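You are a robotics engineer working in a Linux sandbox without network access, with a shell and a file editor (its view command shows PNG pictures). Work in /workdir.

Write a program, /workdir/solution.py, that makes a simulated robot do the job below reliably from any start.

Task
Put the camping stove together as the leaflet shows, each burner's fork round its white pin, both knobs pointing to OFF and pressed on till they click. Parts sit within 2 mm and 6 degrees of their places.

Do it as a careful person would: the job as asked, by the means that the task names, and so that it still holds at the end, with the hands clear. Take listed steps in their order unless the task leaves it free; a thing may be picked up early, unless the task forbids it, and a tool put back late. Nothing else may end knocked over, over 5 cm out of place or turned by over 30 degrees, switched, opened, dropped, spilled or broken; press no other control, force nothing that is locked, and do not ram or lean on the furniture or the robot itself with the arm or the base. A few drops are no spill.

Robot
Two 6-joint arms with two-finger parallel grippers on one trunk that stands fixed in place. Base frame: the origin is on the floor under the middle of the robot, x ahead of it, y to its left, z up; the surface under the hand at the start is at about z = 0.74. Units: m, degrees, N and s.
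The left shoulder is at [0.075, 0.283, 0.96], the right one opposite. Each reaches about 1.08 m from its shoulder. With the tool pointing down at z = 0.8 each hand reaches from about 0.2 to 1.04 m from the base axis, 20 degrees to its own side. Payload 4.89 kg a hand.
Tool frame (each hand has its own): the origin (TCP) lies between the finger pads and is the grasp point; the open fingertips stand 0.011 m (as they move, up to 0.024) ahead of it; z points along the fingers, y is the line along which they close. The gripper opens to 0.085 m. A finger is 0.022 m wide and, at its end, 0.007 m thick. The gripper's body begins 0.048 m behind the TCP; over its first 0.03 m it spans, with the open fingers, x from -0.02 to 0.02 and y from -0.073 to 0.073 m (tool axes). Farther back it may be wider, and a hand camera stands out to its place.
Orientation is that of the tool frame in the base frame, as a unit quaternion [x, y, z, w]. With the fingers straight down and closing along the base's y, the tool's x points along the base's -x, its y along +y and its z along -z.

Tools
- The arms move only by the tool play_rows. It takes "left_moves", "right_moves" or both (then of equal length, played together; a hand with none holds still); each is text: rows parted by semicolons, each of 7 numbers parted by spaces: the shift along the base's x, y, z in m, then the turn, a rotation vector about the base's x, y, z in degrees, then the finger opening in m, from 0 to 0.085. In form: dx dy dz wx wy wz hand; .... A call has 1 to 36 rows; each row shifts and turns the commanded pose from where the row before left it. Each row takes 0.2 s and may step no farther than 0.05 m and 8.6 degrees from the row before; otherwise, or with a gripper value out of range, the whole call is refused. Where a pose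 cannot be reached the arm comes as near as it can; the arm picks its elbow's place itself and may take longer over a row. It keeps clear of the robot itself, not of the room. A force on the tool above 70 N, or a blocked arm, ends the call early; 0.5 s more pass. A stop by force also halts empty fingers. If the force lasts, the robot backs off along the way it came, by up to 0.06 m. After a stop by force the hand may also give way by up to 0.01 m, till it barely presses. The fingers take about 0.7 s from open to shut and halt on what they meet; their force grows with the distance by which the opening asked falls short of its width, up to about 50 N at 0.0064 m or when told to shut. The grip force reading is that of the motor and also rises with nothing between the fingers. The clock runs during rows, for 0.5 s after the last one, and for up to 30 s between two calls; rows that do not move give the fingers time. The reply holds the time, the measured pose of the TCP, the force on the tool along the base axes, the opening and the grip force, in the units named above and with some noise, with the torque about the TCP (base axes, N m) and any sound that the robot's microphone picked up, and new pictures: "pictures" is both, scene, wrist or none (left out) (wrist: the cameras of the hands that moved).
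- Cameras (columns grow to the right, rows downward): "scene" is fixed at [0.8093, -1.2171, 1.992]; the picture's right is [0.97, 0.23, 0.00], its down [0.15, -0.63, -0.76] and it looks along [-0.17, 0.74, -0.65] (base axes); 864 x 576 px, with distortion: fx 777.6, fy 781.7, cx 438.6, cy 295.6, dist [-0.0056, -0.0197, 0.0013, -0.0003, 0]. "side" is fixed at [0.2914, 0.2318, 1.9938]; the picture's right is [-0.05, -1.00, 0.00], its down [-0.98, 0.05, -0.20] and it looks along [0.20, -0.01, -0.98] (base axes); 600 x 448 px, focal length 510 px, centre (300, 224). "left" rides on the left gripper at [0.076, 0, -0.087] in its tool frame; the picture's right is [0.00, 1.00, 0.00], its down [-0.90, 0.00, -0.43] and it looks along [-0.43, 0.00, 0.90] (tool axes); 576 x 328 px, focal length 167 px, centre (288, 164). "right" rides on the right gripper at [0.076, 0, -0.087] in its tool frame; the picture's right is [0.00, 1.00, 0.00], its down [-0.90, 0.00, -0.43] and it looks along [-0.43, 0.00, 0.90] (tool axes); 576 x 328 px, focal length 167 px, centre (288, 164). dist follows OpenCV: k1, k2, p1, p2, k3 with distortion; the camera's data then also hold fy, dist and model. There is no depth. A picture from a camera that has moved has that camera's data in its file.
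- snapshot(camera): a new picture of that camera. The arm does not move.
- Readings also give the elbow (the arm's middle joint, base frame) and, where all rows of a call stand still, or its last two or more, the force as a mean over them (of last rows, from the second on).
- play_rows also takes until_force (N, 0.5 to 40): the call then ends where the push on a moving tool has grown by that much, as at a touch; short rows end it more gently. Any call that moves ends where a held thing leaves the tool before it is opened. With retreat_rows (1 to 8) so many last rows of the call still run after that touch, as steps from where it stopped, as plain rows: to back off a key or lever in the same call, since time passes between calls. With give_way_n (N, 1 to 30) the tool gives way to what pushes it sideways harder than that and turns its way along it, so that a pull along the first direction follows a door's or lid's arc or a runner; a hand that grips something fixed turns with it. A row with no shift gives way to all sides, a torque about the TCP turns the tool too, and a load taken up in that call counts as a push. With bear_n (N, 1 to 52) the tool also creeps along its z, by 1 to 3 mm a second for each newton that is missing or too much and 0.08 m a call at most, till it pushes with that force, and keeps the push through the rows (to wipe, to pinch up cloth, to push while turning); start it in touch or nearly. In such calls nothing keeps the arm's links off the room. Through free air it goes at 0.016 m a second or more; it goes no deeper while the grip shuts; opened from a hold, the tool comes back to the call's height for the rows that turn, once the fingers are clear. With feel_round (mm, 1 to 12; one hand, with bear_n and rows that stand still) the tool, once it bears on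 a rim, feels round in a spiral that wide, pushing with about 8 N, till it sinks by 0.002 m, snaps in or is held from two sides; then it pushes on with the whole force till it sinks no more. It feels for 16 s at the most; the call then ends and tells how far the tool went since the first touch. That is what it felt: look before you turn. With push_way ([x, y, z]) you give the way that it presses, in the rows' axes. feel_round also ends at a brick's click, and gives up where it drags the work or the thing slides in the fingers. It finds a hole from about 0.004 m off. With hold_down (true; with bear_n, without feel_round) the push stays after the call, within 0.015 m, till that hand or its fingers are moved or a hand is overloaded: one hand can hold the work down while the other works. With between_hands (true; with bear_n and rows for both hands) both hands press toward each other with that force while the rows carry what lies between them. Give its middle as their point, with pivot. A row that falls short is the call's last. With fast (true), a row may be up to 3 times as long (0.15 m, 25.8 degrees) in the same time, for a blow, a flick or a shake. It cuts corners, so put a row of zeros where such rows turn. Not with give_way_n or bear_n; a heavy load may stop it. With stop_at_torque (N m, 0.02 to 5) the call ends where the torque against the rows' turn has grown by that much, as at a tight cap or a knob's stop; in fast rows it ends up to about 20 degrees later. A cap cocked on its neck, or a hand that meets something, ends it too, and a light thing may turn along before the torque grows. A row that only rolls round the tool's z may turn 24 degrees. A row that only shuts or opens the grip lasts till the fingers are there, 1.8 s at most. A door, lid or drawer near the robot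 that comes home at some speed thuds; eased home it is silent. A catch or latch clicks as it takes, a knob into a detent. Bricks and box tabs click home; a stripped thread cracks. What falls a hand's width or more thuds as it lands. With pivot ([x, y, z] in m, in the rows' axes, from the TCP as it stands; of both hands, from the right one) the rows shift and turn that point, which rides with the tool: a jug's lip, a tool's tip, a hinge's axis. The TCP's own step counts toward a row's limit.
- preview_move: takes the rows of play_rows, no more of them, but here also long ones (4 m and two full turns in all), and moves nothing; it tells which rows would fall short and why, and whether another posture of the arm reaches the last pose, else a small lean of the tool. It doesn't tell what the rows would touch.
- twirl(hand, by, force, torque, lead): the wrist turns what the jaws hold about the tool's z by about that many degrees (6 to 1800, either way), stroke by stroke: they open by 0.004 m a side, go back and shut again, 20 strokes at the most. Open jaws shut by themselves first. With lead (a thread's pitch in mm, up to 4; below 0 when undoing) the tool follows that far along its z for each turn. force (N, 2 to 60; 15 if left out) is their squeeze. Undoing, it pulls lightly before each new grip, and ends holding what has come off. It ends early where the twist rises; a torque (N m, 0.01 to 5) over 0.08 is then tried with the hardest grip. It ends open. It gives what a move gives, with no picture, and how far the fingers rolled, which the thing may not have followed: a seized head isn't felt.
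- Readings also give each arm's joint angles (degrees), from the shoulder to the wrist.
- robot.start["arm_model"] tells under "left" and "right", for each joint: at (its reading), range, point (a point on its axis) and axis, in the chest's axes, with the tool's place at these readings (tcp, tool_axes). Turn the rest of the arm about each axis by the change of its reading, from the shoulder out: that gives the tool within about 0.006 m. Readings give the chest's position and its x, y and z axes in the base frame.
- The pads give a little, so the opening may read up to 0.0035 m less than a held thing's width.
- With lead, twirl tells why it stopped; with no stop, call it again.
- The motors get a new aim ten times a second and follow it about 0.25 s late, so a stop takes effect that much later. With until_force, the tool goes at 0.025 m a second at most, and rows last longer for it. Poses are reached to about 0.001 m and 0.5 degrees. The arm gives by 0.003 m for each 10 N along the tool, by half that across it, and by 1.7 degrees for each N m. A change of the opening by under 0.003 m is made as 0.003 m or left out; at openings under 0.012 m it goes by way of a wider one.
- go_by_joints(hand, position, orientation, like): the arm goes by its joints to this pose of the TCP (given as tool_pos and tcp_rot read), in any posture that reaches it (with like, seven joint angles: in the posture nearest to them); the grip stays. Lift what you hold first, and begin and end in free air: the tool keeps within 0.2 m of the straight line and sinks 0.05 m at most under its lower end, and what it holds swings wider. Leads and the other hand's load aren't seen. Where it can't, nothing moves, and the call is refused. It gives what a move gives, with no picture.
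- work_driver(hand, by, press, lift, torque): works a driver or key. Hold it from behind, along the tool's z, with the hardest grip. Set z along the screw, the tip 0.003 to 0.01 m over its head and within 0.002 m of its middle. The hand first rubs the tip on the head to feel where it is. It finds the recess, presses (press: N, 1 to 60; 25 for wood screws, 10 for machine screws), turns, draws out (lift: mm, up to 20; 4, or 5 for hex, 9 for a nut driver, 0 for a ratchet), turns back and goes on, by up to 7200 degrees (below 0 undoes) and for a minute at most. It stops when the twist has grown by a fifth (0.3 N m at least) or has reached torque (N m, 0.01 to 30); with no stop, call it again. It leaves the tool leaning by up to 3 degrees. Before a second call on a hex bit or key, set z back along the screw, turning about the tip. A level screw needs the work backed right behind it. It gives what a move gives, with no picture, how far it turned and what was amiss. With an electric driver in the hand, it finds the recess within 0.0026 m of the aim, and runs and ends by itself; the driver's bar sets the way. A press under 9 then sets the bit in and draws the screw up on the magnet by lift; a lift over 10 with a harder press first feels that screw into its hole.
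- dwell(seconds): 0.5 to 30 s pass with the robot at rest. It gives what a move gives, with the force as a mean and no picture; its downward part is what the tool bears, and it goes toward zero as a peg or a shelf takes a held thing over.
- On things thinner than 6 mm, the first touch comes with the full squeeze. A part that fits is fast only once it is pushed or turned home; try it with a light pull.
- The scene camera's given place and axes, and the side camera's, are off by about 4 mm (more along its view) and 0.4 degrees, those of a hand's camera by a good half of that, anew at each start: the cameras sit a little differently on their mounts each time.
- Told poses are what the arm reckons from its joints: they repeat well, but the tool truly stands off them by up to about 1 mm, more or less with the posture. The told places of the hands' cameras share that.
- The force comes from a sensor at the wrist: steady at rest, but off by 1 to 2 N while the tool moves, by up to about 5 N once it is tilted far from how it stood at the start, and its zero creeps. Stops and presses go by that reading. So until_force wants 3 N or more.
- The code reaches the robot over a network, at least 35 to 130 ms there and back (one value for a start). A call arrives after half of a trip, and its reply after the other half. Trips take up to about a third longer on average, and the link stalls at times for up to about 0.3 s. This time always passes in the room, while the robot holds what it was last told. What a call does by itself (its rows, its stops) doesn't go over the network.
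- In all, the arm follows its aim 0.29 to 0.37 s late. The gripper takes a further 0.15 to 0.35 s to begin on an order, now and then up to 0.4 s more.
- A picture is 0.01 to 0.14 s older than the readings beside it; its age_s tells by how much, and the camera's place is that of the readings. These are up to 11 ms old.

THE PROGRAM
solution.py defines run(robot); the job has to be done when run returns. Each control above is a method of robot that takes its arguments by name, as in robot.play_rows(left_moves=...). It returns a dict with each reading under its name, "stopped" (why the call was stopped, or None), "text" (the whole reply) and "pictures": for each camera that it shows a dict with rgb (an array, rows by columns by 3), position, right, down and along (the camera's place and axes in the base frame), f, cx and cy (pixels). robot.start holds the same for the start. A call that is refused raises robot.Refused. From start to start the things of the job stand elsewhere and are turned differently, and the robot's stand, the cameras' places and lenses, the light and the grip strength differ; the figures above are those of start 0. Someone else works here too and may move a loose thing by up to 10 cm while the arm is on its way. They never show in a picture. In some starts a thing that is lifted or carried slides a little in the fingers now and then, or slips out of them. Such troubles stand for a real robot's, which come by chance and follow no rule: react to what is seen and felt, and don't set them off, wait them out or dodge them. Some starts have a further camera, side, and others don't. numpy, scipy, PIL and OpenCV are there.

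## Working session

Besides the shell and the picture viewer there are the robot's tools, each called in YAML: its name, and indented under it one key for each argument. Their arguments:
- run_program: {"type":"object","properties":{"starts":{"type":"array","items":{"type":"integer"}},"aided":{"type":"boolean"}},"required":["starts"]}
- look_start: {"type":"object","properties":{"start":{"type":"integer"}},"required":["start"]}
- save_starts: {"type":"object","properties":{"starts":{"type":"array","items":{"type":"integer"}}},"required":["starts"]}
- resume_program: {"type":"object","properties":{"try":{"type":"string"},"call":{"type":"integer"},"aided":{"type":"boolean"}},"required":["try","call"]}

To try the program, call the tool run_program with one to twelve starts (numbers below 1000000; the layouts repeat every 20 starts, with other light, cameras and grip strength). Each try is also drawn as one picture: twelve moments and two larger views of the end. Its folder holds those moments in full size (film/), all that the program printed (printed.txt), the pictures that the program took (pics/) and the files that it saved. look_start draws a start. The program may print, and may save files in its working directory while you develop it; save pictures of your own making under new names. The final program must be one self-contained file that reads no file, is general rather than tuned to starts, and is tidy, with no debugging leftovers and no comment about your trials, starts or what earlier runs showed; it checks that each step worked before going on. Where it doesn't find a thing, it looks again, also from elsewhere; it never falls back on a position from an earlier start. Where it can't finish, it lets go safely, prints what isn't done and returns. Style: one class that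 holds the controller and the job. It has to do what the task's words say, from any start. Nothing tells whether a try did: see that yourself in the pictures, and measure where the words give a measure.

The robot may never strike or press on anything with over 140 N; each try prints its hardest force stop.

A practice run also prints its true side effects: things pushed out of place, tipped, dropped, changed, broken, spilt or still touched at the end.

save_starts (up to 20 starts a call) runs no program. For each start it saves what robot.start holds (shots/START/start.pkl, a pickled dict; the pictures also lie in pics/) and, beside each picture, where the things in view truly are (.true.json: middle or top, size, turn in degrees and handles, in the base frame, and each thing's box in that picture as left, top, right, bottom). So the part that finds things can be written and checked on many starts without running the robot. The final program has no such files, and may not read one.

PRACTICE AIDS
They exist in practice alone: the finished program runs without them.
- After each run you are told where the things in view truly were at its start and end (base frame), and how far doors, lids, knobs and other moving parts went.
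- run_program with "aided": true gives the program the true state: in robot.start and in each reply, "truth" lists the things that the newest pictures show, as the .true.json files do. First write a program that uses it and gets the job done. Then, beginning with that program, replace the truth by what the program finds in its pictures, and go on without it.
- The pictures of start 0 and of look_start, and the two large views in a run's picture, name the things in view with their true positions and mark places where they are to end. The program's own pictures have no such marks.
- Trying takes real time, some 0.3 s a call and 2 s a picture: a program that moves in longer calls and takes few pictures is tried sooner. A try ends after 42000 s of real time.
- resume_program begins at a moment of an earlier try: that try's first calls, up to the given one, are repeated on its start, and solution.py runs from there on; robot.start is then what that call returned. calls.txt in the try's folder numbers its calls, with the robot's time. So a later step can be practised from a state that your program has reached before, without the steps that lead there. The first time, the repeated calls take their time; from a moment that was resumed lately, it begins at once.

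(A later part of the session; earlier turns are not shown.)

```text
  down #166 v62 True [ 0.8 -0.  -0. ] [-2.0, 2.1, 29.2]
  place #166 v62 True gap 8.8 (487.1 145.2 850.8 y0.6 t0.1)
   SHORT #168 v62 left (485.7 145.7 878.8 y0.6 t0.2) (487.2 145.2 890.8 y0.6 t0.2) []
  follow #168 v63 (589.2 101.2 809.0 y0.3 t0.0)
  inspect #168 v63 [0.8 0.  0.3 0.3 0.6 1.2]  TRUE [0.488, 0.145, 0.825] y-89.0 t0 z0.811
== right gas knob #168 v63 t=436
  plan #170 v63 right cost 2.7 take (542.8 -384.3 779.4 y2.8 t0.0) put yaw -180
  scan #171 v64 knob 0.59 (541 -385 y-174)
  close #172 v65 (541.8 -384.4 738.3 y-173.2 t0.0) score 0.74  TRUE [0.541, -0.385, 0.753] y97.0 t0 z0.74
  pick #176 v65 True gap 8.8
  held #177 v66 [-0.1 -0.2 -0.1 -0.   0.  -0. ] m0.71  (488.8 55.7 838.4 y0.2 t0.1)  TRUE [0.489, 0.055, 0.853] y-90.0 t0 z0.84
  follow #177 v66 (590.0 101.2 808.6 y0.2 t0.0)
   #184 heard snap
   #184 ["right joints allow a turn about the tool's z of: [320.0, -30.0]", 'heard: snap'] [([0.4881, 0.055, 0.853], [-7.0, -6.8, 30.7])]
  down #184 v66 True [-0.8  0.3  0.4] [-7.0, -6.8, 30.7]
  place #184 v66 True gap 8.8 (487.8 55.9 851.4 y-179.7 t0.3)
   SHORT #186 v66 right (487.9 56.3 879.0 y-179.7 t0.4) (487.8 55.9 891.4 y-179.7 t0.4) []
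  follow #186 v67 (589.8 101.2 808.7 y0.1 t0.0)
  inspect #186 v67 [-0.4 -0.  -0.5 -0.1 -2.2  0.8]  TRUE [0.488, 0.055, 0.825] y-90.0 t0 z0.811
The stove is assembled.
calls 187 pictures 67 time 482.6 real 707 cpu 25

start 5: the program ran to its end; ended at 598 s after 227 calls; force stops 0; side effects: none; picture: runs/010_start5/film.png
truly, at the start (base frame, m): large drip ring middle [0.583, -0.291, 0.747], turned 94.0 degrees; large burner base middle [0.513, 0.427, 0.751], turned 6.0 degrees; large flame ring middle [0.416, -0.077, 0.746], turned 95.0 degrees; large burner top middle [0.426, 0.157, 0.747], turned -158.0 degrees; pan support middle [0.653, 0.4, 0.766], turned -8.0 degrees; small drip ring middle [0.457, 0.555, 0.747], turned -122.0 degrees; small burner base middle [0.48, -0.169, 0.751], turned -84.0 degrees; small flame ring middle [0.419, 0.252, 0.746], turned -147.0 degrees; small burner top middle [0.413, 0.074, 0.747], turned -112.0 degrees; pan support middle [0.769, -0.282, 0.766], turned 134.0 degrees; gas knob middle [0.742, 0.541, 0.753], turned -2.0 degrees; gas knob middle [0.417, -0.273, 0.753], turned 129.0 degrees; camping stove middle [0.627, 0.1, 0.791], turned -90.0 degrees; leaflet middle [0.942, 0.082, 0.873], turned -89.0 degrees
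truly, at the end (base frame, m): large drip ring middle [0.639, 0.199, 0.817], turned 78.0 degrees; large burner base middle [0.634, 0.2, 0.829], turned -90.0 degrees; large flame ring middle [0.64, 0.2, 0.841], turned 95.0 degrees; large burner top middle [0.639, 0.2, 0.849], turned 171.0 degrees; pan support middle [0.64, 0.2, 0.836], turned 0.0 degrees; small drip ring middle [0.639, 0.0, 0.817], turned -106.0 degrees; small burner base middle [0.633, 0.0, 0.829], turned -90.0 degrees; small flame ring middle [0.64, 0.0, 0.841], turned -147.0 degrees; small burner top middle [0.64, 0.0, 0.849], turned -112.0 degrees; pan support middle [0.64, 0.0, 0.836], turned -180.0 degrees; gas knob middle [0.538, 0.055, 0.825], turned -91.0 degrees; gas knob middle [0.538, 0.145, 0.825], turned -90.0 degrees
 [0.538, 0.145, 0.825] y-90.0 t0 z0.811
== right gas knob #164 v60 t=418
  plan #166 v60 left cost 0.8 take (741.9 541.1 779.3 y94.7 t0.0) put yaw -0
  scan #167 v61 knob 0.63 (742 541 y93)
  close #168 v62 (741.3 541.3 738.3 y87.3 t0.0) score 0.67  TRUE [0.742, 0.541, 0.753] y-2.0 t0 z0.74
  pick #172 v62 True gap 8.9
   #173 heard thud
   #173 STOP stopped in row 11 (left hand): the held thing left the tool; the commanded pose is now the measured one
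  LOST at (636.5 427.7 955.1 y67.0 t0.4)
  FELL #178 v67  TRUE [0.655, 0.501, 0.753] y-10.0 t0 z0.74
  place #178 v67 False gap 85.1 (674.8 404.9 859.1 y-29.9 t0.1)
  scan #181 v69 
  scan #182 v70 knob 0.51 (655 500 y79)
  scan #183 v71 knob 0.58 (653 500 y81)
  scan #185 v72 
  scan #186 v73 
  scan #187 v74 Stop 0.31 (717 -566 y-0)
  plan #189 v74 left cost 0.6 take (653.4 500.1 779.4 y80.9 t0.0) put yaw -0
  scan #190 v75 knob 0.60 (654 500 y81)
  close #191 v76 (654.1 500.7 738.2 y80.3 t0.0) score 0.71  TRUE [0.655, 0.501, 0.753] y-10.0 t0 z0.74
  pick #195 v76 True gap 8.9
   #196 STOP stopped in row 13 (left hand): the held thing left the tool; the commanded pose is now the measured one
  LOST at (579.3 219.4 954.7 y30.1 t0.2)
  FELL #201 v81  TRUE [0.538, 0.145, 0.825] y-90.0 t0 z0.811
  place #201 v81 False gap 85.1 (618.4 197.0 929.3 y-30.0 t0.4)
  scan #204 v83 
  scan #205 v84 knob 0.45 (660 564 y26)
  scan #206 v85 knob 0.62 (660 564 y30)
  scan #208 v86 
  scan #209 v87 
  scan #210 v88 Stop 0.31 (717 -566 y-0)
  plan #212 v88 left cost 0.1 take (660.3 564.2 779.4 y29.6 t0.0) put yaw -0
  scan #213 v89 knob 0.58 (661 564 y27)
  close #214 v90 (660.7 564.6 738.2 y28.6 t0.0) score 0.70  TRUE [0.662, 0.565, 0.753] y-62.0 t0 z0.74
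  pick #218 v90 True gap 8.9
  held #219 v91 [-0.2 -0.1 -0.   0.  -0.  -0. ] m0.74  (535.6 55.0 837.5 y0.4 t0.1)  TRUE [0.536, 0.055, 0.853] y-90.0 t0 z0.839
  follow #219 v91 (637.7 99.1 809.0 y-0.2 t0.0)
   #224 heard snap
   #224 ["left joints allow a turn about the tool's z of: [190.0, -150.0]", 'heard: snap'] [([0.5371, 0.055, 0.8505], [-2.2, 4.0, 30.9])]
  down #224 v91 True [ 1.5  0.4 -0.2] [-2.2, 4.0, 30.9]
  place #224 v91 True gap 8.9 (537.1 55.0 850.5 y-0.7 t0.3)
   SHORT #226 v91 left (535.9 54.9 877.5 y-0.7 t0.3) (537.1 55.0 890.5 y-0.7 t0.3) []
  follow #226 v92 (637.6 99.2 809.2 y-0.1 t0.0)
  inspect #226 v92 [ 0.9  0.1  1.   0.1 -0.1 -0. ]  TRUE [0.538, 0.055, 0.825] y-91.0 t0 z0.811
The stove is assembled.
calls 227 pictures 92 time 598.4 real 817 cpu 29

start 6: the program ran to its end; ended at 534 s after 205 calls; force stops 0; side effects: none; picture: runs/010_start6/film.png
truly, at the start (base frame, m): large drip ring middle [0.332, -0.28, 0.747], turned -64.0 degrees; large burner base middle [0.331, 0.441, 0.751], turned -172.0 degrees; large flame ring middle [0.414, -0.105, 0.746], turned -158.0 degrees; large burner top middle [0.361, 0.189, 0.747], turned -180.0 degrees; pan support middle [0.573, 0.479, 0.766], turned -47.0 degrees; small drip ring middle [0.391, 0.618, 0.747], turned -11.0 degrees; small burner base middle [0.462, -0.23, 0.751], turned 80.0 degrees; small flame ring middle [0.307, 0.266, 0.746], turned -5.0 degrees; small burner top middle [0.36, 0.066, 0.747], turned -127.0 degrees; pan support middle [0.637, -0.168, 0.766], turned -137.0 degrees; gas knob middle [0.593, 0.638, 0.753], turned 33.0 degrees; gas knob middle [0.452, -0.376, 0.753], turned 115.0 degrees; camping stove middle [0.527, 0.15, 0.791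], turned -90.0 degrees; leaflet middle [0.836, 0.165, 0.873], turned -92.0 degrees
truly, at the end (base frame, m): large drip ring middle [0.54, 0.25, 0.817], turned -33.0 degrees; large burner base middle [0.535, 0.25, 0.829], turned -90.0 degrees; large flame ring middle [0.54, 0.25, 0.841], turned 136.0 degrees; large burner top middle [0.54, 0.25, 0.849], turned -33.0 degrees; pan support middle [0.54, 0.25, 0.836], turned -90.0 degrees; small drip ring middle [0.54, 0.05, 0.817], turned -12.0 degrees; small burner base middle [0.534, 0.05, 0.829], turned -91.0 degrees; small flame ring middle [0.54, 0.05, 0.841], turned 10.0 degrees; small burner top middle [0.541, 0.05, 0.849], turned -127.0 degrees; pan support middle [0.54, 0.05, 0.836], turned 91.0 degrees; gas knob middle [0.438, 0.195, 0.825], turned -90.0 degrees; gas knob middle [0.438, 0.105, 0.825], turned -90.0 degrees
6
  follow #169 v69 (539.8 148.5 808.6 y0.5 t0.0)
  held #170 v70 [-0.2 -0.  -0.1 -0.2 -2.3  0.1] m0.75 SLID (540.8 48.2 820.4 y-44.7 t0.8)  TRUE [0.54, 0.049, 0.848] y90.0 t1 z0.82
  follow #170 v70 (540.0 148.9 808.8 y0.6 t0.0)
  down #172 v70 True [0.  0.2 0.6] [0.1, 0.5, 1.1]
  place #172 v70 True gap 4.8 (574.6 15.9 871.4 y-44.4 t2.0)
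  follow #174 v71 (540.2 149.3 808.5 y0.4 t0.0)
  inspect #174 v71 [ 0.4 -0.3  0.4  0.1 -0.1  0.3]  TRUE [0.54, 0.05, 0.836] y91.0 t0 z0.81
== left gas knob #174 v71 t=450
  plan #176 v71 left cost 1.4 take (594.5 637.8 780.1 y129.7 t0.0) put yaw 0
  scan #177 v72 knob 0.77 (595 637 y123)
  close #178 v73 (594.0 637.4 739.0 y122.9 t0.0) score 0.73  TRUE [0.593, 0.638, 0.753] y33.0 t0 z0.74
  pick #182 v73 True gap 9.2
  held #183 v74 [ 0.  -0.1  0.   0.  -0.  -0. ] m0.71  (438.4 193.6 837.7 y0.7 t0.3)  TRUE [0.439, 0.194, 0.849] y-90.0 t0 z0.836
  follow #183 v74 (540.2 149.4 809.7 y0.2 t0.0)
   #188 heard snap
   #188 ["left joints allow a turn about the tool's z of: [180.0, -160.0]", 'heard: snap'] [([0.4376, 0.1946, 0.8545], [-6.6, 3.5, 28.3])]
  down #188 v74 True [-0.3  0.4  2.5] [-6.6, 3.5, 28.3]
  place #188 v74 True gap 8.8 (437.6 194.6 854.5 y-0.2 t0.2)
   SHORT #190 v74 left (437.3 194.4 884.6 y-0.2 t0.4) (438.3 194.8 894.7 y-0.2 t0.5) []
  follow #190 v75 (540.4 149.3 809.8 y0.1 t0.0)
  inspect #190 v75 [ 0.7  0.   0.8 -0.  -0.1 -0.7]  TRUE [0.438, 0.195, 0.825] y-90.0 t0 z0.811
== right gas knob #190 v75 t=490
  plan #192 v75 right cost 1.9 take (454.2 -377.7 780.1 y-145.4 t0.0) put yaw 0
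  scan #193 v76 knob 0.59 (453 -377 y-156)
  close #194 v77 (452.6 -377.3 738.9 y-156.4 t0.0) score 0.63  TRUE [0.452, -0.376, 0.753] y115.0 t0 z0.74
  pick #198 v77 True gap 8.8
  held #199 v78 [-0.  -0.3  0.   0.  -0.   0. ] m0.73  (437.9 103.8 838.1 y0.2 t0.3)  TRUE [0.437, 0.105, 0.851] y-90.0 t0 z0.838
  follow #199 v78 (539.9 149.0 809.6 y0.1 t0.0)
   #202 heard snap
   #202 ["right joints allow a turn about the tool's z of: [130.0, -210.0]", 'heard: snap'] [([0.4378, 0.1052, 0.8546], [-5.1, -6.2, 30.0])]
  down #202 v78 True [ 0.6 -0.4  1.1] [-5.1, -6.2, 30.0]
  place #202 v78 True gap 8.8 (438.5 104.0 853.0 y0.1 t0.2)
   SHORT #204 v78 right (438.1 103.7 880.6 y0.1 t0.2) (439.0 104.2 893.0 y0.1 t0.2) []
  follow #204 v79 (539.9 148.8 809.7 y0.1 t0.0)
  inspect #204 v79 [ 1.  -0.   0.4  0.4 -0.4  1.2]  TRUE [0.438, 0.105, 0.825] y-90.0 t0 z0.811
The stove is assembled.
calls 205 pictures 79 time 533.6 real 753 cpu 29

start 7: the program ran to its end; ended at 432 s after 183 calls; force stops 0; side effects: none; picture: runs/010_start7/film.png
truly, at the start (base frame, m): large drip ring middle [0.411, -0.181, 0.747], turned -118.0 degrees; large burner base middle [0.374, 0.512, 0.751], turned 148.0 degrees; large flame ring middle [0.386, 0.051, 0.746], turned 14.0 degrees; large burner top middle [0.364, 0.411, 0.747], turned 140.0 degrees; pan support middle [0.667, 0.56, 0.766], turned 87.0 degrees; small drip ring middle [0.389, 0.662, 0.747], turned -179.0 degrees; small burner base middle [0.407, -0.041, 0.751], turned -7.0 degrees; small flame ring middle [0.522, 0.551, 0.746], turned 137.0 degrees; small burner top middle [0.39, 0.155, 0.747], turned -94.0 degrees; pan support middle [0.593, -0.048, 0.766], turned -172.0 degrees; gas knob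 middle [0.618, 0.688, 0.753], turned -160.0 degrees; gas knob middle [0.613, -0.208, 0.753], turned -155.0 degrees; camping stove middle [0.577, 0.25, 0.791], turned -90.0 degrees; leaflet middle [0.899, 0.264, 0.873], turned -90.0 degrees
truly, at the end (base frame, m): large drip ring middle [0.59, 0.349, 0.817], turned -117.0 degrees; large burner base middle [0.584, 0.35, 0.829], turned -89.0 degrees; large flame ring middle [0.59, 0.35, 0.841], turned 15.0 degrees; large burner top middle [0.59, 0.35, 0.849], turned 140.0 degrees; pan support middle [0.591, 0.35, 0.836], turned 90.0 degrees; small drip ring middle [0.59, 0.151, 0.817], turned -179.0 degrees; small burner base middle [0.584, 0.15, 0.829], turned -90.0 degrees; small flame ring middle [0.59, 0.15, 0.841], turned 137.0 degrees; small burner top middle [0.59, 0.15, 0.849], turned -95.0 degrees; pan support middle [0.589, 0.15, 0.836], turned -90.0 degrees; gas knob middle [0.488, 0.295, 0.825], turned -90.0 degrees; gas knob middle [0.488, 0.205, 0.825], turned -90.0 degrees
8 t0.1)  TRUE [0.59, 0.15, 0.856] y-90.0 t0 z0.83
  follow #145 v55 (590.2 249.9 808.8 y-0.1 t0.0)
  down #147 v55 True [ 0.2 -0.2 -0.1] [-0.7, -0.1, 0.1]
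  place #147 v55 True gap 4.8 (622.4 182.3 871.4 y44.8 t0.1)
  follow #149 v56 (590.2 250.1 808.8 y0.0 t0.0)
  inspect #149 v56 [-0.4  0.3 -0.1 -0.1  0.1 -0.2]  TRUE [0.589, 0.15, 0.836] y-90.0 t0 z0.81
== left gas knob #149 v56 t=353
  plan #150 v56 left cost 0.5 take (617.7 688.2 779.4 y-74.0 t0.0) put yaw 0
  scan #151 v57 knob 0.64 (618 688 y-71)
  close #152 v58 (618.1 687.3 738.3 y-69.9 t0.0) score 0.69  TRUE [0.618, 0.688, 0.753] y-160.0 t0 z0.74
  pick #156 v58 True gap 8.8
  held #157 v59 [-0.7  0.5 -0.1  0.  -0.1 -0. ] m0.71  (488.6 295.0 837.4 y0.3 t0.2)  TRUE [0.488, 0.294, 0.853] y-90.0 t0 z0.839
  follow #157 v59 (589.1 250.6 809.4 y0.2 t0.0)
   #162 ["left joints allow a turn about the tool's z of: [170.0, -170.0]"] [([0.4882, 0.2947, 0.8516], [-6.4, 1.7, 29.5])]
   #163 heard snap
   #163 ["left joints allow a turn about the tool's z of: [170.0, -170.0]", 'heard: snap'] [([0.488, 0.2948, 0.8506], [-9.7, 0.3, 50.2])]
  down #163 v59 True [ 1.6  0.2 -0.4] [-9.7, 0.3, 50.2]
  place #163 v59 True gap 8.8 (488.0 294.8 850.6 y0.0 t0.3)
   SHORT #165 v59 left (487.7 294.9 870.7 y0.0 t0.4) (488.0 294.8 890.6 y0.0 t0.4) []
  follow #165 v60 (589.3 250.5 809.3 y0.1 t0.0)
  inspect #165 v60 [ 0.9 -0.   0.4 -0.   0.4  0. ]  TRUE [0.488, 0.295, 0.825] y-90.0 t0 z0.811
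== right gas knob #165 v60 t=388
  plan #167 v60 right cost 0.5 take (614.4 -208.5 779.4 y-66.1 t0.0) put yaw 0
  scan #168 v61 knob 0.72 (613 -207 y-65)
  close #169 v62 (612.9 -207.7 738.4 y-65.6 t0.0) score 0.77  TRUE [0.613, -0.208, 0.753] y-155.0 t0 z0.74
  pick #173 v62 True gap 8.8
  held #174 v63 [-0.1  0.1 -0.   0.   0.  -0. ] m0.72  (487.7 204.8 838.1 y-0.4 t0.1)  TRUE [0.487, 0.204, 0.854] y-90.0 t0 z0.84
  follow #174 v63 (589.5 250.3 808.9 y-0.1 t0.0)
   #180 heard snap
   #180 ["right joints allow a turn about the tool's z of: [130.0, -220.0]", 'heard: snap'] [([0.4881, 0.205, 0.8519], [-2.1, -5.8, 30.3])]
  down #180 v63 True [ 0.9  0.2 -0.3] [-2.1, -5.8, 30.3]
  place #180 v63 True gap 8.8 (488.1 205.4 850.4 y-0.3 t0.2)
   SHORT #182 v63 right (486.8 204.7 874.6 y-0.3 t0.3) (488.6 206.1 890.2 y-0.3 t0.3) []
  follow #182 v64 (589.6 250.4 809.2 y-0.0 t0.0)
  inspect #182 v64 [ 0.3  0.2  1.1 -0.   0.7 -0.3]  TRUE [0.488, 0.205, 0.825] y-90.0 t0 z0.811
The stove is assembled.
calls 183 pictures 64 time 431.5 real 673 cpu 25

start 8: the program ran to its end; ended at 438 s after 181 calls; force stops 0; side effects: none; picture: runs/010_start8/film.png
truly, at the start (base frame, m): large drip ring middle [0.5, -0.318, 0.747], turned 95.0 degrees; large burner base middle [0.381, 0.404, 0.751], turned -41.0 degrees; large flame ring middle [0.391, 0.006, 0.746], turned -6.0 degrees; large burner top middle [0.393, 0.171, 0.747], turned -25.0 degrees; pan support middle [0.593, 0.552, 0.766], turned -1.0 degrees; small drip ring middle [0.413, 0.522, 0.747], turned -85.0 degrees; small burner base middle [0.449, -0.123, 0.751], turned 149.0 degrees; small flame ring middle [0.41, 0.293, 0.746], turned 57.0 degrees; small burner top middle [0.407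, 0.084, 0.747], turned 29.0 degrees; pan support middle [0.693, -0.162, 0.766], turned -78.0 degrees; gas knob middle [0.389, 0.613, 0.753], turned -164.0 degrees; gas knob middle [0.632, -0.326, 0.753], turned -25.0 degrees; camping stove middle [0.577, 0.15, 0.791], turned -90.0 degrees; leaflet middle [0.856, 0.183, 0.873], turned -87.0 degrees
truly, at the end (base frame, m): large drip ring middle [0.589, 0.251, 0.817], turned 80.0 degrees; large burner base middle [0.583, 0.25, 0.829], turned -90.0 degrees; large flame ring middle [0.589, 0.25, 0.841], turned -36.0 degrees; large burner top middle [0.589, 0.251, 0.849], turned -25.0 degrees; pan support middle [0.59, 0.25, 0.836], turned 0.0 degrees; small drip ring middle [0.59, 0.051, 0.817], turned -71.0 degrees; small burner base middle [0.583, 0.05, 0.829], turned -90.0 degrees; small flame ring middle [0.589, 0.051, 0.841], turned 57.0 degrees; small burner top middle [0.588, 0.052, 0.849], turned 30.0 degrees; pan support middle [0.59, 0.051, 0.836], turned 0.0 degrees; gas knob middle [0.488, 0.195, 0.825], turned -90.0 degrees; gas knob middle [0.488, 0.105, 0.825], turned -90.0 degrees
93, -0.162, 0.766] y-78.0 t0 z0.74
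  pick #144 v54 True gap 4.7
  held #145 v55 [ 0.6  0.  -0.   0.1  0.2 -0.4] m0.81  (588.1 51.7 829.3 y-44.6 t0.2)  TRUE [0.589, 0.051, 0.857] y0.0 t0 z0.83
  follow #145 v55 (587.9 150.6 808.8 y0.4 t0.0)
  down #148 v55 True [0.3 0.2 0.4] [-0.3, -1.4, 0.1]
  place #148 v55 True gap 4.7 (623.0 17.7 871.3 y-44.6 t0.2)
  follow #150 v56 (588.2 150.7 808.1 y0.2 t0.0)
  inspect #150 v56 [-0.   0.4  0.9 -0.2  0.2  0.4]  TRUE [0.59, 0.051, 0.836] y0.0 t0 z0.81
== left gas knob #150 v56 t=361
  plan #152 v56 left cost 0.6 take (387.9 613.8 779.6 y-73.7 t0.0) put yaw 0
  scan #153 v57 knob 0.68 (388 614 y-74)
  close #154 v58 (388.1 613.0 738.5 y-73.8 t0.0) score 0.74  TRUE [0.389, 0.613, 0.753] y-164.0 t0 z0.74
  pick #158 v58 True gap 8.8
  held #159 v59 [-0.4  0.8 -0.1  0.  -0.  -0. ] m0.73  (487.0 196.1 836.5 y0.2 t0.2)  TRUE [0.487, 0.196, 0.851] y-90.0 t0 z0.838
  follow #159 v59 (588.2 150.7 809.3 y0.1 t0.0)
   #163 heard snap
   #163 ["left joints allow a turn about the tool's z of: [180.0, -160.0]", 'heard: snap'] [([0.4871, 0.195, 0.8504], [-6.8, 2.5, 32.2])]
  down #163 v59 True [ 1.2  0.2 -0.3] [-6.8, 2.5, 32.2]
  place #163 v59 True gap 8.8 (487.1 195.0 850.4 y0.5 t0.4)
   SHORT #165 v59 left (486.8 195.3 878.9 y0.5 t0.4) (487.1 195.0 890.4 y0.5 t0.4) []
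  follow #165 v60 (588.3 150.8 809.3 y0.1 t0.0)
  inspect #165 v60 [0.8 0.1 0.7 0.4 0.3 1. ]  TRUE [0.488, 0.195, 0.825] y-90.0 t0 z0.811
== right gas knob #165 v60 t=397
  plan #167 v60 right cost 0.5 take (632.1 -327.0 779.7 y72.3 t0.0) put yaw 0
  scan #168 v61 knob 0.70 (631 -326 y65)
  close #169 v62 (631.6 -325.6 738.5 y65.1 t0.0) score 0.74  TRUE [0.632, -0.326, 0.753] y-25.0 t0 z0.74
  pick #173 v62 True gap 8.8
  held #174 v63 [-0.1  0.4 -0.   0.   0.  -0. ] m0.75  (487.4 105.6 838.2 y0.0 t0.4)  TRUE [0.488, 0.105, 0.853] y-90.0 t0 z0.84
  follow #174 v63 (588.4 150.6 809.1 y0.1 t0.0)
   #178 heard snap
   #178 ["right joints allow a turn about the tool's z of: [130.0, -210.0]", 'heard: snap'] [([0.4878, 0.1054, 0.8512], [-1.9, -7.2, 30.6])]
  down #178 v63 True [ 1.2  0.4 -0.3] [-1.9, -7.2, 30.6]
  place #178 v63 True gap 8.8 (487.6 105.5 850.3 y-0.1 t1.0)
   SHORT #180 v63 right (485.9 105.6 876.4 y-0.1 t0.9) (487.7 105.4 890.3 y-0.1 t0.8) []
  follow #180 v64 (588.1 150.4 809.2 y0.1 t0.0)
  inspect #180 v64 [ 0.8  0.1  0.6 -0.   0.6  0.3]  TRUE [0.488, 0.105, 0.825] y-90.0 t0 z0.811
The stove is assembled.
calls 181 pictures 64 time 438.4 real 677 cpu 25

start 9: the program ran to its end; ended at 465 s after 198 calls; force stops 0; side effects: none; picture: runs/010_start9/film.png
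truly, at the start (base frame, m): large drip ring middle [0.367, -0.343, 0.747], turned 139.0 degrees; large burner base middle [0.311, 0.363, 0.751], turned -159.0 degrees; large flame ring middle [0.33, -0.003, 0.746], turned -107.0 degrees; large burner top middle [0.44, 0.38, 0.747], turned 107.0 degrees; pan support middle [0.616, 0.404, 0.766], turned -85.0 degrees; small drip ring middle [0.457, 0.621, 0.747], turned -122.0 degrees; small burner base middle [0.345, -0.145, 0.751], turned -179.0 degrees; small flame ring middle [0.329, 0.262, 0.746], turned 22.0 degrees; small burner top middle [0.331, 0.162, 0.747], turned 135.0 degrees; pan support middle [0.547, -0.212, 0.766], turned -96.0 degrees; gas knob middle [0.358, 0.476, 0.753], turned -12.0 degrees; gas knob middle [0.521, -0.391, 0.753], turned 0.0 degrees; camping stove middle [0.527, 0.1, 0.791], turned -90.0 degrees; leaflet middle [0.796, -0.024, 0.873], turned -98.0 degrees
truly, at the end (base frame, m): large drip ring middle [0.541, 0.19, 0.82], turned 108.0 degrees; large burner base middle [0.534, 0.204, 0.829], turned -122.0 degrees; large flame ring middle [0.557, 0.151, 0.839], turned -171.0 degrees; large burner top middle [0.558, 0.149, 0.832], turned -77.0 degrees; pan support middle [0.544, 0.183, 0.836], turned 12.0 degrees; small drip ring middle [0.539, 0.001, 0.817], turned -123.0 degrees; small burner base middle [0.534, 0.0, 0.829], turned -90.0 degrees; small flame ring middle [0.54, 0.0, 0.841], turned 22.0 degrees; small burner top middle [0.54, 0.001, 0.849], turned 135.0 degrees; pan support middle [0.541, 0.0, 0.836], turned 180.0 degrees; gas knob middle [0.438, 0.145, 0.825], turned -90.0 degrees; gas knob middle [0.438, 0.055, 0.825], turned -90.0 degrees
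59 True [0.4 0.1 0.7] [-0.2, 0.6, -0.3]
  place #161 v59 True gap 4.8 (572.9 -33.7 871.8 y-45.3 t0.6)
  follow #163 v60 (538.4 99.4 808.7 y0.4 t0.0)
  inspect #163 v60 [ 0.3  0.2 -0.2 -0.   0.1 -0.6]  TRUE [0.541, 0.0, 0.836] y180.0 t0 z0.81
== left gas knob #163 v60 t=382
  plan #165 v60 left cost 1.8 take (357.7 479.5 780.6 y77.0 t10.0) put yaw 0
  scan #166 v61 knob 0.65 (357 475 y79)
  close #167 v62 (357.1 475.7 738.3 y78.8 t0.0) score 0.73  TRUE [0.358, 0.476, 0.753] y-12.0 t0 z0.74
  pick #171 v62 True gap 8.8
  held #172 v63 [ 0.  -0.5 -0.   0.   0.1  0. ] m0.76  (436.5 143.2 837.5 y0.4 t0.4)  TRUE [0.437, 0.144, 0.853] y-90.0 t0 z0.839
  follow #172 v63 (538.5 99.6 809.0 y0.1 t0.0)
   #178 ["left joints allow a turn about the tool's z of: [190.0, -150.0]"] [([0.4426, 0.1445, 0.8528], [-3.0, 2.1, 30.5])]
   #179 heard snap
   #179 ["left joints allow a turn about the tool's z of: [190.0, -150.0]", 'heard: snap'] [([0.4424, 0.1447, 0.8519], [-9.5, 6.6, 53.0])]
  down #179 v63 True [ 1.8 -0.3 -0.4] [-9.5, 6.6, 53.0]
  place #179 v63 True gap 8.8 (442.4 144.7 851.9 y-0.3 t10.3)
   SHORT #181 v63 left (441.4 144.4 872.7 y-0.3 t10.3) (442.6 144.9 891.2 y-0.3 t10.3) []
  follow #181 v64 (538.4 100.0 809.2 y0.2 t0.0)
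  inspect #181 v64 [ 0.9 -0.  -0.2 -0.4  0.8 -1.2]  TRUE [0.438, 0.145, 0.825] y-90.0 t0 z0.811
== right gas knob #181 v64 t=421
  plan #183 v64 right cost 0.7 take (521.2 -392.4 779.4 y89.0 t0.0) put yaw 0
  scan #184 v65 knob 0.71 (520 -392 y91)
  close #185 v66 (520.9 -391.6 738.3 y89.3 t0.0) score 0.75  TRUE [0.521, -0.391, 0.753] y0.0 t0 z0.74
  pick #189 v66 True gap 8.8
  held #190 v67 [ 0.2 -0.1  0.  -0.   0.   0. ] m0.75  (435.6 55.0 837.9 y0.3 t0.2)  TRUE [0.436, 0.056, 0.853] y-90.0 t0 z0.839
  follow #190 v67 (538.3 99.3 808.7 y0.2 t0.0)
   #194 ["right joints allow a turn about the tool's z of: [130.0, -210.0]"] [([0.4383, 0.0556, 0.8535], [-3.1, -3.8, 30.6])]
   #195 heard snap
   #195 ["right joints allow a turn about the tool's z of: [130.0, -210.0]", 'heard: snap'] [([0.4381, 0.0552, 0.8524], [-9.6, -9.2, 51.4])]
  down #195 v67 True [ 1.1  0.1 -0.1] [-9.6, -9.2, 51.4]
  place #195 v67 True gap 8.8 (437.6 54.3 850.7 y-0.2 t0.3)
   SHORT #197 v67 right (437.4 54.4 868.7 y-0.2 t0.4) (437.6 54.3 890.8 y-0.2 t0.4) []
  follow #197 v68 (538.0 99.4 808.6 y0.3 t0.0)
  inspect #197 v68 [ 0.6  0.1  1.  -0.2  0.4 -1.3]  TRUE [0.438, 0.055, 0.825] y-90.0 t0 z0.811
The stove is assembled.
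calls 198 pictures 68 time 464.7 real 748 cpu 25

start 10: the program ran to its end; ended at 463 s after 182 calls; force stops 0; side effects: none; picture: runs/010_start10/film.png
truly, at the start (base frame, m): large drip ring middle [0.473, -0.263, 0.747], turned 79.0 degrees; large burner base middle [0.404, 0.47, 0.751], turned 158.0 degrees; large flame ring middle [0.439, 0.052, 0.746], turned -73.0 degrees; large burner top middle [0.423, 0.328, 0.747], turned 25.0 degrees; pan support middle [0.668, 0.539, 0.766], turned -101.0 degrees; small drip ring middle [0.491, 0.639, 0.747], turned 34.0 degrees; small burner base middle [0.488, -0.084, 0.751], turned -30.0 degrees; small flame ring middle [0.492, 0.445, 0.746], turned 96.0 degrees; small burner top middle [0.399, -0.097, 0.747], turned 17.0 degrees; pan support middle [0.665, -0.121, 0.766], turned -173.0 degrees; gas knob middle [0.747, 0.741, 0.753], turned 60.0 degrees; gas knob middle [0.749, -0.263, 0.753], turned 178.0 degrees; camping stove middle [0.627, 0.2, 0.791], turned -90.0 degrees
truly, at the end (base frame, m): large drip ring middle [0.64, 0.299, 0.817], turned 79.0 degrees; large burner base middle [0.634, 0.3, 0.829], turned -89.0 degrees; large flame ring middle [0.64, 0.3, 0.841], turned -74.0 degrees; large burner top middle [0.64, 0.3, 0.849], turned 25.0 degrees; pan support middle [0.64, 0.3, 0.836], turned -90.0 degrees; small drip ring middle [0.64, 0.1, 0.817], turned 34.0 degrees; small burner base middle [0.634, 0.1, 0.829], turned -91.0 degrees; small flame ring middle [0.64, 0.1, 0.841], turned 126.0 degrees; small burner top middle [0.64, 0.1, 0.849], turned 16.0 degrees; pan support middle [0.639, 0.1, 0.836], turned -180.0 degrees; gas knob middle [0.538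, 0.245, 0.825], turned -90.0 degrees; gas knob middle [0.538, 0.155, 0.825], turned -90.0 degrees
3)  TRUE [0.64, 0.1, 0.855] y180.0 t2 z0.825
  follow #143 v55 (639.1 198.2 809.2 y0.2 t0.0)
  down #146 v55 True [-0.1 -0.1  0.5] [-0.4, 0.1, 0.6]
  place #146 v55 True gap 4.7 (672.9 65.0 871.6 y-44.7 t2.7)
  follow #148 v56 (639.3 198.5 808.6 y0.0 t0.0)
  inspect #148 v56 [-0.2 -0.1  1.  -0.1  0.1  0.2]  TRUE [0.639, 0.1, 0.836] y-180.0 t0 z0.81
== left gas knob #148 v56 t=370
  plan #150 v56 left cost 2.2 take (747.1 739.6 780.4 y156.0 t0.0) put yaw 0
  scan #151 v57 knob 0.68 (747 739 y151)
  close #152 v58 (746.8 740.4 739.4 y150.6 t0.0) score 0.77  TRUE [0.747, 0.741, 0.753] y60.0 t0 z0.74
  pick #156 v58 True gap 9.1
  held #157 v59 [-0.3 -1.3 -0.  -0.   0.   0. ] m0.76  (536.6 241.9 837.8 y0.2 t0.2)  TRUE [0.536, 0.243, 0.852] y-90.0 t0 z0.838
  follow #157 v59 (639.2 198.5 809.9 y-0.1 t0.0)
   #161 heard snap
   #161 ["left joints allow a turn about the tool's z of: [180.0, -170.0]", 'heard: snap'] [([0.5375, 0.2444, 0.8518], [-6.7, 2.2, 28.4])]
  down #161 v59 True [ 1.  -0.3  0.1] [-6.7, 2.2, 28.4]
  place #161 v59 True gap 8.8 (537.5 244.4 851.8 y-0.5 t0.3)
   SHORT #163 v59 left (537.4 244.5 880.6 y-0.5 t0.3) (537.4 244.5 891.8 y-0.5 t0.3) []
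  follow #163 v60 (639.4 198.6 809.7 y-0.1 t0.0)
  inspect #163 v60 [ 0.5 -0.1  0.7  0.1  0.8  0.5]  TRUE [0.538, 0.245, 0.825] y-90.0 t0 z0.811
== right gas knob #163 v60 t=413
  plan #165 v60 right cost 0.9 take (749.0 -265.4 780.3 y-89.9 t0.0) put yaw -0
  scan #166 v61 knob 0.70 (749 -265 y-97)
  close #167 v62 (748.5 -265.1 739.3 y-93.2 t0.0) score 0.71  TRUE [0.749, -0.263, 0.753] y178.0 t0 z0.74
  pick #171 v62 True gap 9.1
  held #172 v63 [ 0.2 -0.1  0.   0.   0.   0. ] m0.80  (536.6 153.9 839.0 y0.1 t0.4)  TRUE [0.537, 0.155, 0.853] y-90.0 t0 z0.839
  follow #172 v63 (639.0 198.0 810.0 y-0.1 t0.0)
   #178 ["right joints allow a turn about the tool's z of: [130.0, -210.0]"] [([0.5381, 0.1556, 0.8531], [-2.6, -1.8, 29.9])]
   #179 heard snap
   #179 ["right joints allow a turn about the tool's z of: [130.0, -210.0]", 'heard: snap'] [([0.5379, 0.1551, 0.8515], [-6.3, -9.8, 50.6])]
  down #179 v63 True [ 0.9  0.3 -0.7] [-6.3, -9.8, 50.6]
  place #179 v63 True gap 8.8 (537.6 153.8 850.8 y-0.2 t1.2)
   SHORT #181 v63 right (536.6 153.4 865.5 y-0.2 t0.5) (537.6 153.7 890.8 y-0.2 t1.2) []
  follow #181 v64 (639.1 198.2 809.9 y-0.1 t0.0)
  inspect #181 v64 [ 0.6  0.2  0.6  0.   0.5 -0.6]  TRUE [0.538, 0.155, 0.825] y-90.0 t0 z0.811
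The stove is assembled.
calls 182 pictures 64 time 463.4 real 686 cpu 24

start 13: the program ran to its end; ended at 609 s after 230 calls; force stops 0; side effects: none; picture: runs/010_start13/film.png
truly, at the start (base frame, m): large drip ring middle [0.363, -0.24, 0.747], turned 92.0 degrees; large burner base middle [0.453, 0.356, 0.751], turned 91.0 degrees; large flame ring middle [0.289, -0.033, 0.746], turned 63.0 degrees; large burner top middle [0.365, 0.168, 0.747], turned -89.0 degrees; pan support middle [0.608, 0.435, 0.766], turned 164.0 degrees; small drip ring middle [0.409, 0.491, 0.747], turned -4.0 degrees; small burner base middle [0.302, -0.126, 0.751], turned 10.0 degrees; small flame ring middle [0.31, 0.251, 0.746], turned -108.0 degrees; small burner top middle [0.348, 0.077, 0.747], turned 19.0 degrees; pan support middle [0.62, -0.221, 0.766], turned -102.0 degrees; gas knob middle [0.412, 0.611, 0.753], turned 113.0 degrees; gas knob middle [0.568, -0.391, 0.753], turned -149.0 degrees; camping stove middle [0.527, 0.1, 0.791], turned -90.0 degrees; leaflet middle [0.834, 0.063, 0.873], turned -94.0 degrees
truly, at the end (base frame, m): large drip ring middle [0.54, 0.201, 0.817], turned 93.0 degrees; large burner base middle [0.534, 0.2, 0.829], turned -89.0 degrees; large flame ring middle [0.539, 0.2, 0.841], turned 63.0 degrees; large burner top middle [0.54, 0.201, 0.849], turned -89.0 degrees; pan support middle [0.54, 0.2, 0.836], turned 90.0 degrees; small drip ring middle [0.54, 0.0, 0.817], turned 11.0 degrees; small burner base middle [0.534, 0.0, 0.829], turned -90.0 degrees; small flame ring middle [0.54, 0.0, 0.841], turned -107.0 degrees; small burner top middle [0.54, 0.0, 0.849], turned 19.0 degrees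; pan support middle [0.54, 0.0, 0.836], turned -90.0 degrees; gas knob middle [0.438, 0.145, 0.825], turned -89.0 degrees; gas knob middle [0.438, 0.055, 0.825], turned -90.0 degrees
95 v79 True gap 4.9 (572.9 -34.0 872.8 y-45.0 t0.3)
  follow #197 v80 (538.5 98.9 809.1 y0.4 t0.0)
  inspect #197 v80 [ 0.4  0.   1.3 -0.1  0.  -0.2]  TRUE [0.54, 0.0, 0.836] y-90.0 t0 z0.81
== left gas knob #197 v80 t=523
  plan #199 v80 left cost 3.8 take (411.7 611.1 780.9 y27.4 t0.0) put yaw -180
  scan #200 v81 knob 0.69 (412 611 y-158)
  close #201 v82 (412.5 610.8 739.9 y-157.9 t0.0) score 0.75  TRUE [0.412, 0.611, 0.753] y113.0 t0 z0.74
  pick #205 v82 True gap 8.8
  held #206 v83 [-0.9  0.5 -0.1 -0.  -0.1 -0. ] m0.67  (434.8 142.6 838.5 y0.4 t0.3)  TRUE [0.435, 0.143, 0.852] y-89.0 t0 z0.838
  follow #206 v83 (540.0 99.1 810.7 y0.1 t0.0)
  held #207 v84 [-1.1  0.4 -0.2 -0.  -0.1 -0. ] m0.71  (437.7 144.1 831.7 y-0.0 t0.4)  TRUE [0.438, 0.145, 0.845] y-90.0 t0 z0.831
  follow #207 v84 (540.1 99.4 810.9 y0.1 t0.0)
   #210 ["left joints allow a turn about the tool's z of: [10.0, -330.0]"] [([0.439, 0.1443, 0.8535], [-6.8, 3.8, 29.6])]
   #211 heard snap
   #211 ["left joints allow a turn about the tool's z of: [10.0, -330.0]", 'heard: snap'] [([0.4387, 0.1446, 0.8514], [-11.0, 6.0, 50.4])]
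  down #211 v84 True [-0.2  0.1 -1.2] [-11.0, 6.0, 50.4]
  place #211 v84 True gap 8.8 (438.7 144.6 851.4 y-179.5 t0.6)
   SHORT #213 v84 left (438.7 144.7 872.0 y-179.5 t0.6) (438.6 144.7 891.4 y-179.5 t0.5) []
  follow #213 v85 (540.1 99.4 810.7 y0.1 t0.0)
  inspect #213 v85 [-0.2 -0.1 -0.3 -0.1 -2.7  1.5]  TRUE [0.438, 0.145, 0.825] y-89.0 t0 z0.811
== right gas knob #213 v85 t=563
  plan #215 v85 right cost 0.3 take (568.7 -394.0 781.0 y-57.4 t0.0) put yaw 0
  scan #216 v86 knob 0.78 (568 -393 y-59)
  close #217 v87 (568.4 -393.2 739.9 y-59.8 t0.0) score 0.71  TRUE [0.568, -0.391, 0.753] y-149.0 t0 z0.74
  pick #221 v87 True gap 8.8
  held #222 v88 [ 0.4 -0.5  0.   0.   0.   0. ] m0.76  (437.4 53.3 840.1 y0.3 t0.3)  TRUE [0.437, 0.055, 0.854] y-90.0 t0 z0.84
  follow #222 v88 (539.0 99.2 810.3 y0.2 t0.0)
   #227 heard snap
   #227 ["right joints allow a turn about the tool's z of: [130.0, -210.0]", 'heard: snap'] [([0.4386, 0.0552, 0.853], [-6.0, -6.0, 30.3])]
  down #227 v88 True [1.  0.2 0.3] [-6.0, -6.0, 30.3]
  place #227 v88 True gap 8.8 (438.3 54.2 852.8 y0.2 t0.3)
   SHORT #229 v88 right (438.3 54.2 879.4 y0.2 t0.3) (438.5 54.3 892.9 y0.2 t0.3) []
  follow #229 v89 (539.0 99.2 810.2 y0.3 t0.0)
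  inspect #229 v89 [0.6 0.2 1.1 0.1 0.2 0.7]  TRUE [0.438, 0.055, 0.825] y-90.0 t0 z0.811
The stove is assembled.
calls 230 pictures 89 time 608.6 real 849 cpu 31

start 14: the program ran to its end; ended at 500 s after 200 calls; force stops 0; side effects: none; picture: runs/010_start14/film.png
truly, at the start (base frame, m): large drip ring middle [0.444, -0.251, 0.747], turned 173.0 degrees; large burner base middle [0.585, 0.459, 0.751], turned -89.0 degrees; large flame ring middle [0.436, 0.047, 0.746], turned -55.0 degrees; large burner top middle [0.443, 0.306, 0.747], turned -76.0 degrees; pan support middle [0.707, 0.642, 0.766], turned -93.0 degrees; small drip ring middle [0.437, 0.652, 0.747], turned -103.0 degrees; small burner base middle [0.564, -0.133, 0.751], turned 89.0 degrees; small flame ring middle [0.477, 0.54, 0.746], turned -8.0 degrees; small burner top middle [0.434, 0.135, 0.747], turned -166.0 degrees; pan support middle [0.82, -0.097, 0.766], turned -83.0 degrees; gas knob middle [0.577, 0.601, 0.753], turned -2.0 degrees; gas knob middle [0.69, -0.271, 0.753], turned -40.0 degrees; camping stove middle [0.627, 0.2, 0.791], turned -90.0 degrees; leaflet middle [0.894, 0.305, 0.873], turned -95.0 degrees
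truly, at the end (base frame, m): large drip ring middle [0.64, 0.301, 0.817], turned 173.0 degrees; large burner base middle [0.634, 0.3, 0.829], turned -90.0 degrees; large flame ring middle [0.639, 0.3, 0.841], turned -54.0 degrees; large burner top middle [0.64, 0.3, 0.849], turned -75.0 degrees; pan support middle [0.64, 0.3, 0.836], turned -90.0 degrees; small drip ring middle [0.64, 0.1, 0.817], turned -103.0 degrees; small burner base middle [0.634, 0.101, 0.829], turned -87.0 degrees; small flame ring middle [0.639, 0.101, 0.841], turned -2.0 degrees; small burner top middle [0.64, 0.101, 0.849], turned -155.0 degrees; pan support middle [0.639, 0.1, 0.836], turned 0.0 degrees; gas knob middle [0.538, 0.245, 0.825], turned -90.0 degrees; gas knob middle [0.538, 0.155, 0.825], turned -91.0 degrees
 True [-0.6 -0.1  0.7] [-0.4, 0.2, 0.9]
  place #163 v61 True gap 4.8 (674.1 66.7 871.9 y-44.6 t3.1)
  follow #165 v62 (639.8 200.6 808.7 y0.3 t0.0)
  inspect #165 v62 [ 0.3 -0.6  0.8 -0.1  0.1  0.1]  TRUE [0.639, 0.1, 0.836] y0.0 t0 z0.81
== left gas knob #165 v62 t=416
  plan #167 v62 left cost 0.7 take (577.5 601.4 780.0 y88.7 t0.0) put yaw 0
  scan #168 v63 knob 0.60 (578 600 y89)
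  close #169 v64 (578.2 601.5 738.8 y88.7 t0.0) score 0.65  TRUE [0.577, 0.601, 0.753] y-2.0 t0 z0.74
  pick #173 v64 True gap 9.1
  held #174 v65 [-0.5  0.  -0.1  0.  -0.1 -0. ] m0.67  (537.7 245.4 837.6 y0.5 t0.2)  TRUE [0.537, 0.245, 0.852] y-90.0 t0 z0.839
  follow #174 v65 (639.6 200.8 810.1 y0.3 t0.0)
   #178 heard snap
   #178 ["left joints allow a turn about the tool's z of: [180.0, -170.0]", 'heard: snap'] [([0.5386, 0.2452, 0.851], [-7.7, 1.2, 30.7])]
  down #178 v65 True [ 1.3 -0.1 -0.8] [-7.7, 1.2, 30.7]
  place #178 v65 True gap 8.9 (538.6 245.2 851.0 y-0.2 t0.3)
   SHORT #180 v65 left (538.0 245.5 879.5 y-0.2 t0.2) (538.6 245.2 891.0 y-0.2 t0.2) []
  follow #180 v66 (640.0 200.8 810.3 y0.2 t0.0)
  inspect #180 v66 [ 0.9  0.   0.7  0.2 -0.1 -0.1]  TRUE [0.538, 0.245, 0.825] y-90.0 t0 z0.811
== right gas knob #180 v66 t=452
  plan #182 v66 right cost 1.6 take (692.7 -271.4 780.1 y-130.2 t0.0) put yaw 0
  scan #183 v67 knob 0.58 (692 -271 y59)
  plan #184 v67 right cost 0.5 take (691.9 -270.9 780.1 y59.0 t0.0) put yaw 0
  scan #185 v68 knob 0.58 (692 -271 y59)
  close #186 v69 (691.5 -270.5 738.9 y51.3 t0.0) score 0.66  TRUE [0.69, -0.271, 0.753] y-40.0 t0 z0.74
  pick #190 v69 True gap 9.1
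  held #191 v70 [-0.2 -0.1  5.8  0.3  0.1 -0.4] m0.70 SLID (537.5 154.7 833.3 y1.0 t0.3)  TRUE [0.536, 0.155, 0.848] y-90.0 t0 z0.834
  follow #191 v70 (639.6 200.3 810.0 y0.2 t0.0)
   #196 ["right joints allow a turn about the tool's z of: [130.0, -210.0]"] [([0.5377, 0.156, 0.8584], [-1.0, -3.9, 30.5])]
   #197 heard snap
   #197 ["right joints allow a turn about the tool's z of: [130.0, -210.0]", 'heard: snap'] [([0.5383, 0.1555, 0.8534], [-6.3, -9.2, 51.5])]
  down #197 v70 True [ 1.6  0.2 -5. ] [-6.3, -9.2, 51.5]
  place #197 v70 True gap 8.9 (539.4 155.3 853.3 y-0.7 t0.8)
   SHORT #199 v70 right (538.1 155.2 867.7 y-0.7 t0.3) (539.3 155.2 893.3 y-0.7 t0.8) []
  follow #199 v71 (639.5 200.1 809.9 y0.1 t0.0)
  inspect #199 v71 [ 0.8  0.   0.8 -0.3  0.1 -1.1]  TRUE [0.538, 0.155, 0.825] y-91.0 t0 z0.811
The stove is assembled.
calls 200 pictures 71 time 499.9 real 729 cpu 29

start 16: the program ran to its end; ended at 487 s after 193 calls; force stops 0; side effects: none; picture: runs/010_start16/film.png
truly, at the start (base frame, m): large drip ring middle [0.302, -0.241, 0.747], turned -128.0 degrees; large burner base middle [0.432, 0.421, 0.751], turned -88.0 degrees; large flame ring middle [0.351, 0.031, 0.746], turned -108.0 degrees; large burner top middle [0.364, 0.208, 0.747], turned -87.0 degrees; pan support middle [0.613, 0.443, 0.766], turned -93.0 degrees; small drip ring middle [0.432, 0.608, 0.747], turned 86.0 degrees; small burner base middle [0.431, -0.139, 0.751], turned -174.0 degrees; small flame ring middle [0.322, 0.346, 0.746], turned -162.0 degrees; small burner top middle [0.304, 0.13, 0.747], turned 32.0 degrees; pan support middle [0.606, -0.24, 0.766], turned -137.0 degrees; gas knob middle [0.67, 0.628, 0.753], turned 121.0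 degrees; gas knob middle [0.426, -0.365, 0.753], turned 63.0 degrees; camping stove middle [0.527, 0.15, 0.791], turned -90.0 degrees; leaflet middle [0.844, 0.072, 0.873], turned -90.0 degrees
truly, at the end (base frame, m): large drip ring middle [0.54, 0.25, 0.817], turned -173.0 degrees; large burner base middle [0.535, 0.25, 0.829], turned -91.0 degrees; large flame ring middle [0.541, 0.249, 0.841], turned -105.0 degrees; large burner top middle [0.542, 0.249, 0.849], turned -54.0 degrees; pan support middle [0.54, 0.249, 0.836], turned -180.0 degrees; small drip ring middle [0.541, 0.05, 0.817], turned 87.0 degrees; small burner base middle [0.534, 0.05, 0.829], turned -90.0 degrees; small flame ring middle [0.54, 0.05, 0.841], turned -146.0 degrees; small burner top middle [0.54, 0.05, 0.849], turned 32.0 degrees; pan support middle [0.54, 0.05, 0.836], turned -180.0 degrees; gas knob middle [0.438, 0.195, 0.825], turned -90.0 degrees; gas knob middle [0.438, 0.105, 0.825], turned -90.0 degrees
.542, 0.048, 0.851] y-180.0 t6 z0.814
  follow #153 v58 (539.7 148.9 808.8 y0.5 t0.0)
  down #157 v58 True [-0.1 -0.6  0.3] [-0.1, 0.0, 1.5]
  place #157 v58 True gap 4.8 (574.9 14.4 871.7 y-44.9 t6.1)
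  follow #159 v59 (540.1 149.3 808.3 y0.3 t0.0)
  inspect #159 v59 [ 0.5 -0.4  0.9 -0.   0.  -0.1]  TRUE [0.54, 0.05, 0.836] y-180.0 t0 z0.81
== left gas knob #159 v59 t=394
  plan #161 v59 left cost 5.6 take (669.9 626.3 780.2 y33.1 t0.0) put yaw -180
  scan #162 v60 knob 0.69 (670 626 y-150)
  close #163 v61 (670.4 626.6 739.2 y-149.9 t0.0) score 0.79  TRUE [0.67, 0.628, 0.753] y121.0 t0 z0.74
  pick #167 v61 True gap 8.8
  held #169 v62 [ 0.5  0.2  0.  -0.   0.1 -0. ] m0.76  (438.1 193.4 837.4 y0.2 t0.0)  TRUE [0.438, 0.194, 0.852] y-90.0 t0 z0.838
  follow #169 v62 (540.6 149.2 809.4 y0.1 t0.0)
   #172 ["left joints allow a turn about the tool's z of: [0.0, -340.0]"] [([0.4377, 0.1945, 0.8532], [-6.5, 3.4, 29.6])]
   #173 heard snap
   #173 ["left joints allow a turn about the tool's z of: [0.0, -340.0]", 'heard: snap'] [([0.4375, 0.1948, 0.851], [-11.6, 5.1, 50.4])]
  down #173 v62 True [-0.5  0.2 -1.3] [-11.6, 5.1, 50.4]
  place #173 v62 True gap 8.8 (437.5 194.8 851.0 y-179.7 t0.3)
   SHORT #175 v62 left (437.5 194.8 872.6 y-179.7 t0.3) (437.3 194.9 891.0 y-179.7 t0.6) []
  follow #175 v63 (540.7 149.1 809.8 y0.1 t0.0)
  inspect #175 v63 [-0.2 -0.   0.   0.1 -2.6  1.2]  TRUE [0.438, 0.195, 0.825] y-90.0 t0 z0.811
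== right gas knob #175 v63 t=438
  plan #177 v63 right cost 2.9 take (427.5 -366.4 780.2 y-26.8 t0.0) put yaw -180
  scan #178 v64 knob 0.72 (427 -367 y153)
  close #179 v65 (427.8 -366.5 739.2 y153.5 t0.0) score 0.79  TRUE [0.426, -0.365, 0.753] y63.0 t0 z0.74
  pick #183 v65 True gap 8.8
  held #184 v66 [ 0.7  0.   0.1 -0.   0.1 -0. ] m0.74  (439.0 104.4 839.5 y-0.1 t0.4)  TRUE [0.439, 0.105, 0.854] y-90.0 t0 z0.84
  follow #184 v66 (540.8 149.2 809.5 y0.1 t0.0)
   #190 heard snap
   #190 ["right joints allow a turn about the tool's z of: [310.0, -30.0]", 'heard: snap'] [([0.4371, 0.1057, 0.8532], [-6.0, -5.3, 30.1])]
  down #190 v66 True [-0.8  0.3  0.2] [-6.0, -5.3, 30.1]
  place #190 v66 True gap 8.8 (437.5 104.2 852.2 y-179.7 t0.2)
   SHORT #192 v66 right (437.4 104.3 879.0 y-179.8 t0.3) (438.2 104.8 892.0 y-179.8 t0.3) []
  follow #192 v67 (540.5 149.2 809.5 y0.2 t0.0)
  inspect #192 v67 [-0.3  0.  -0.4 -0.1 -2.4  1.1]  TRUE [0.438, 0.105, 0.825] y-90.0 t0 z0.811
The stove is assembled.
calls 193 pictures 67 time 486.8 real 718 cpu 26
```

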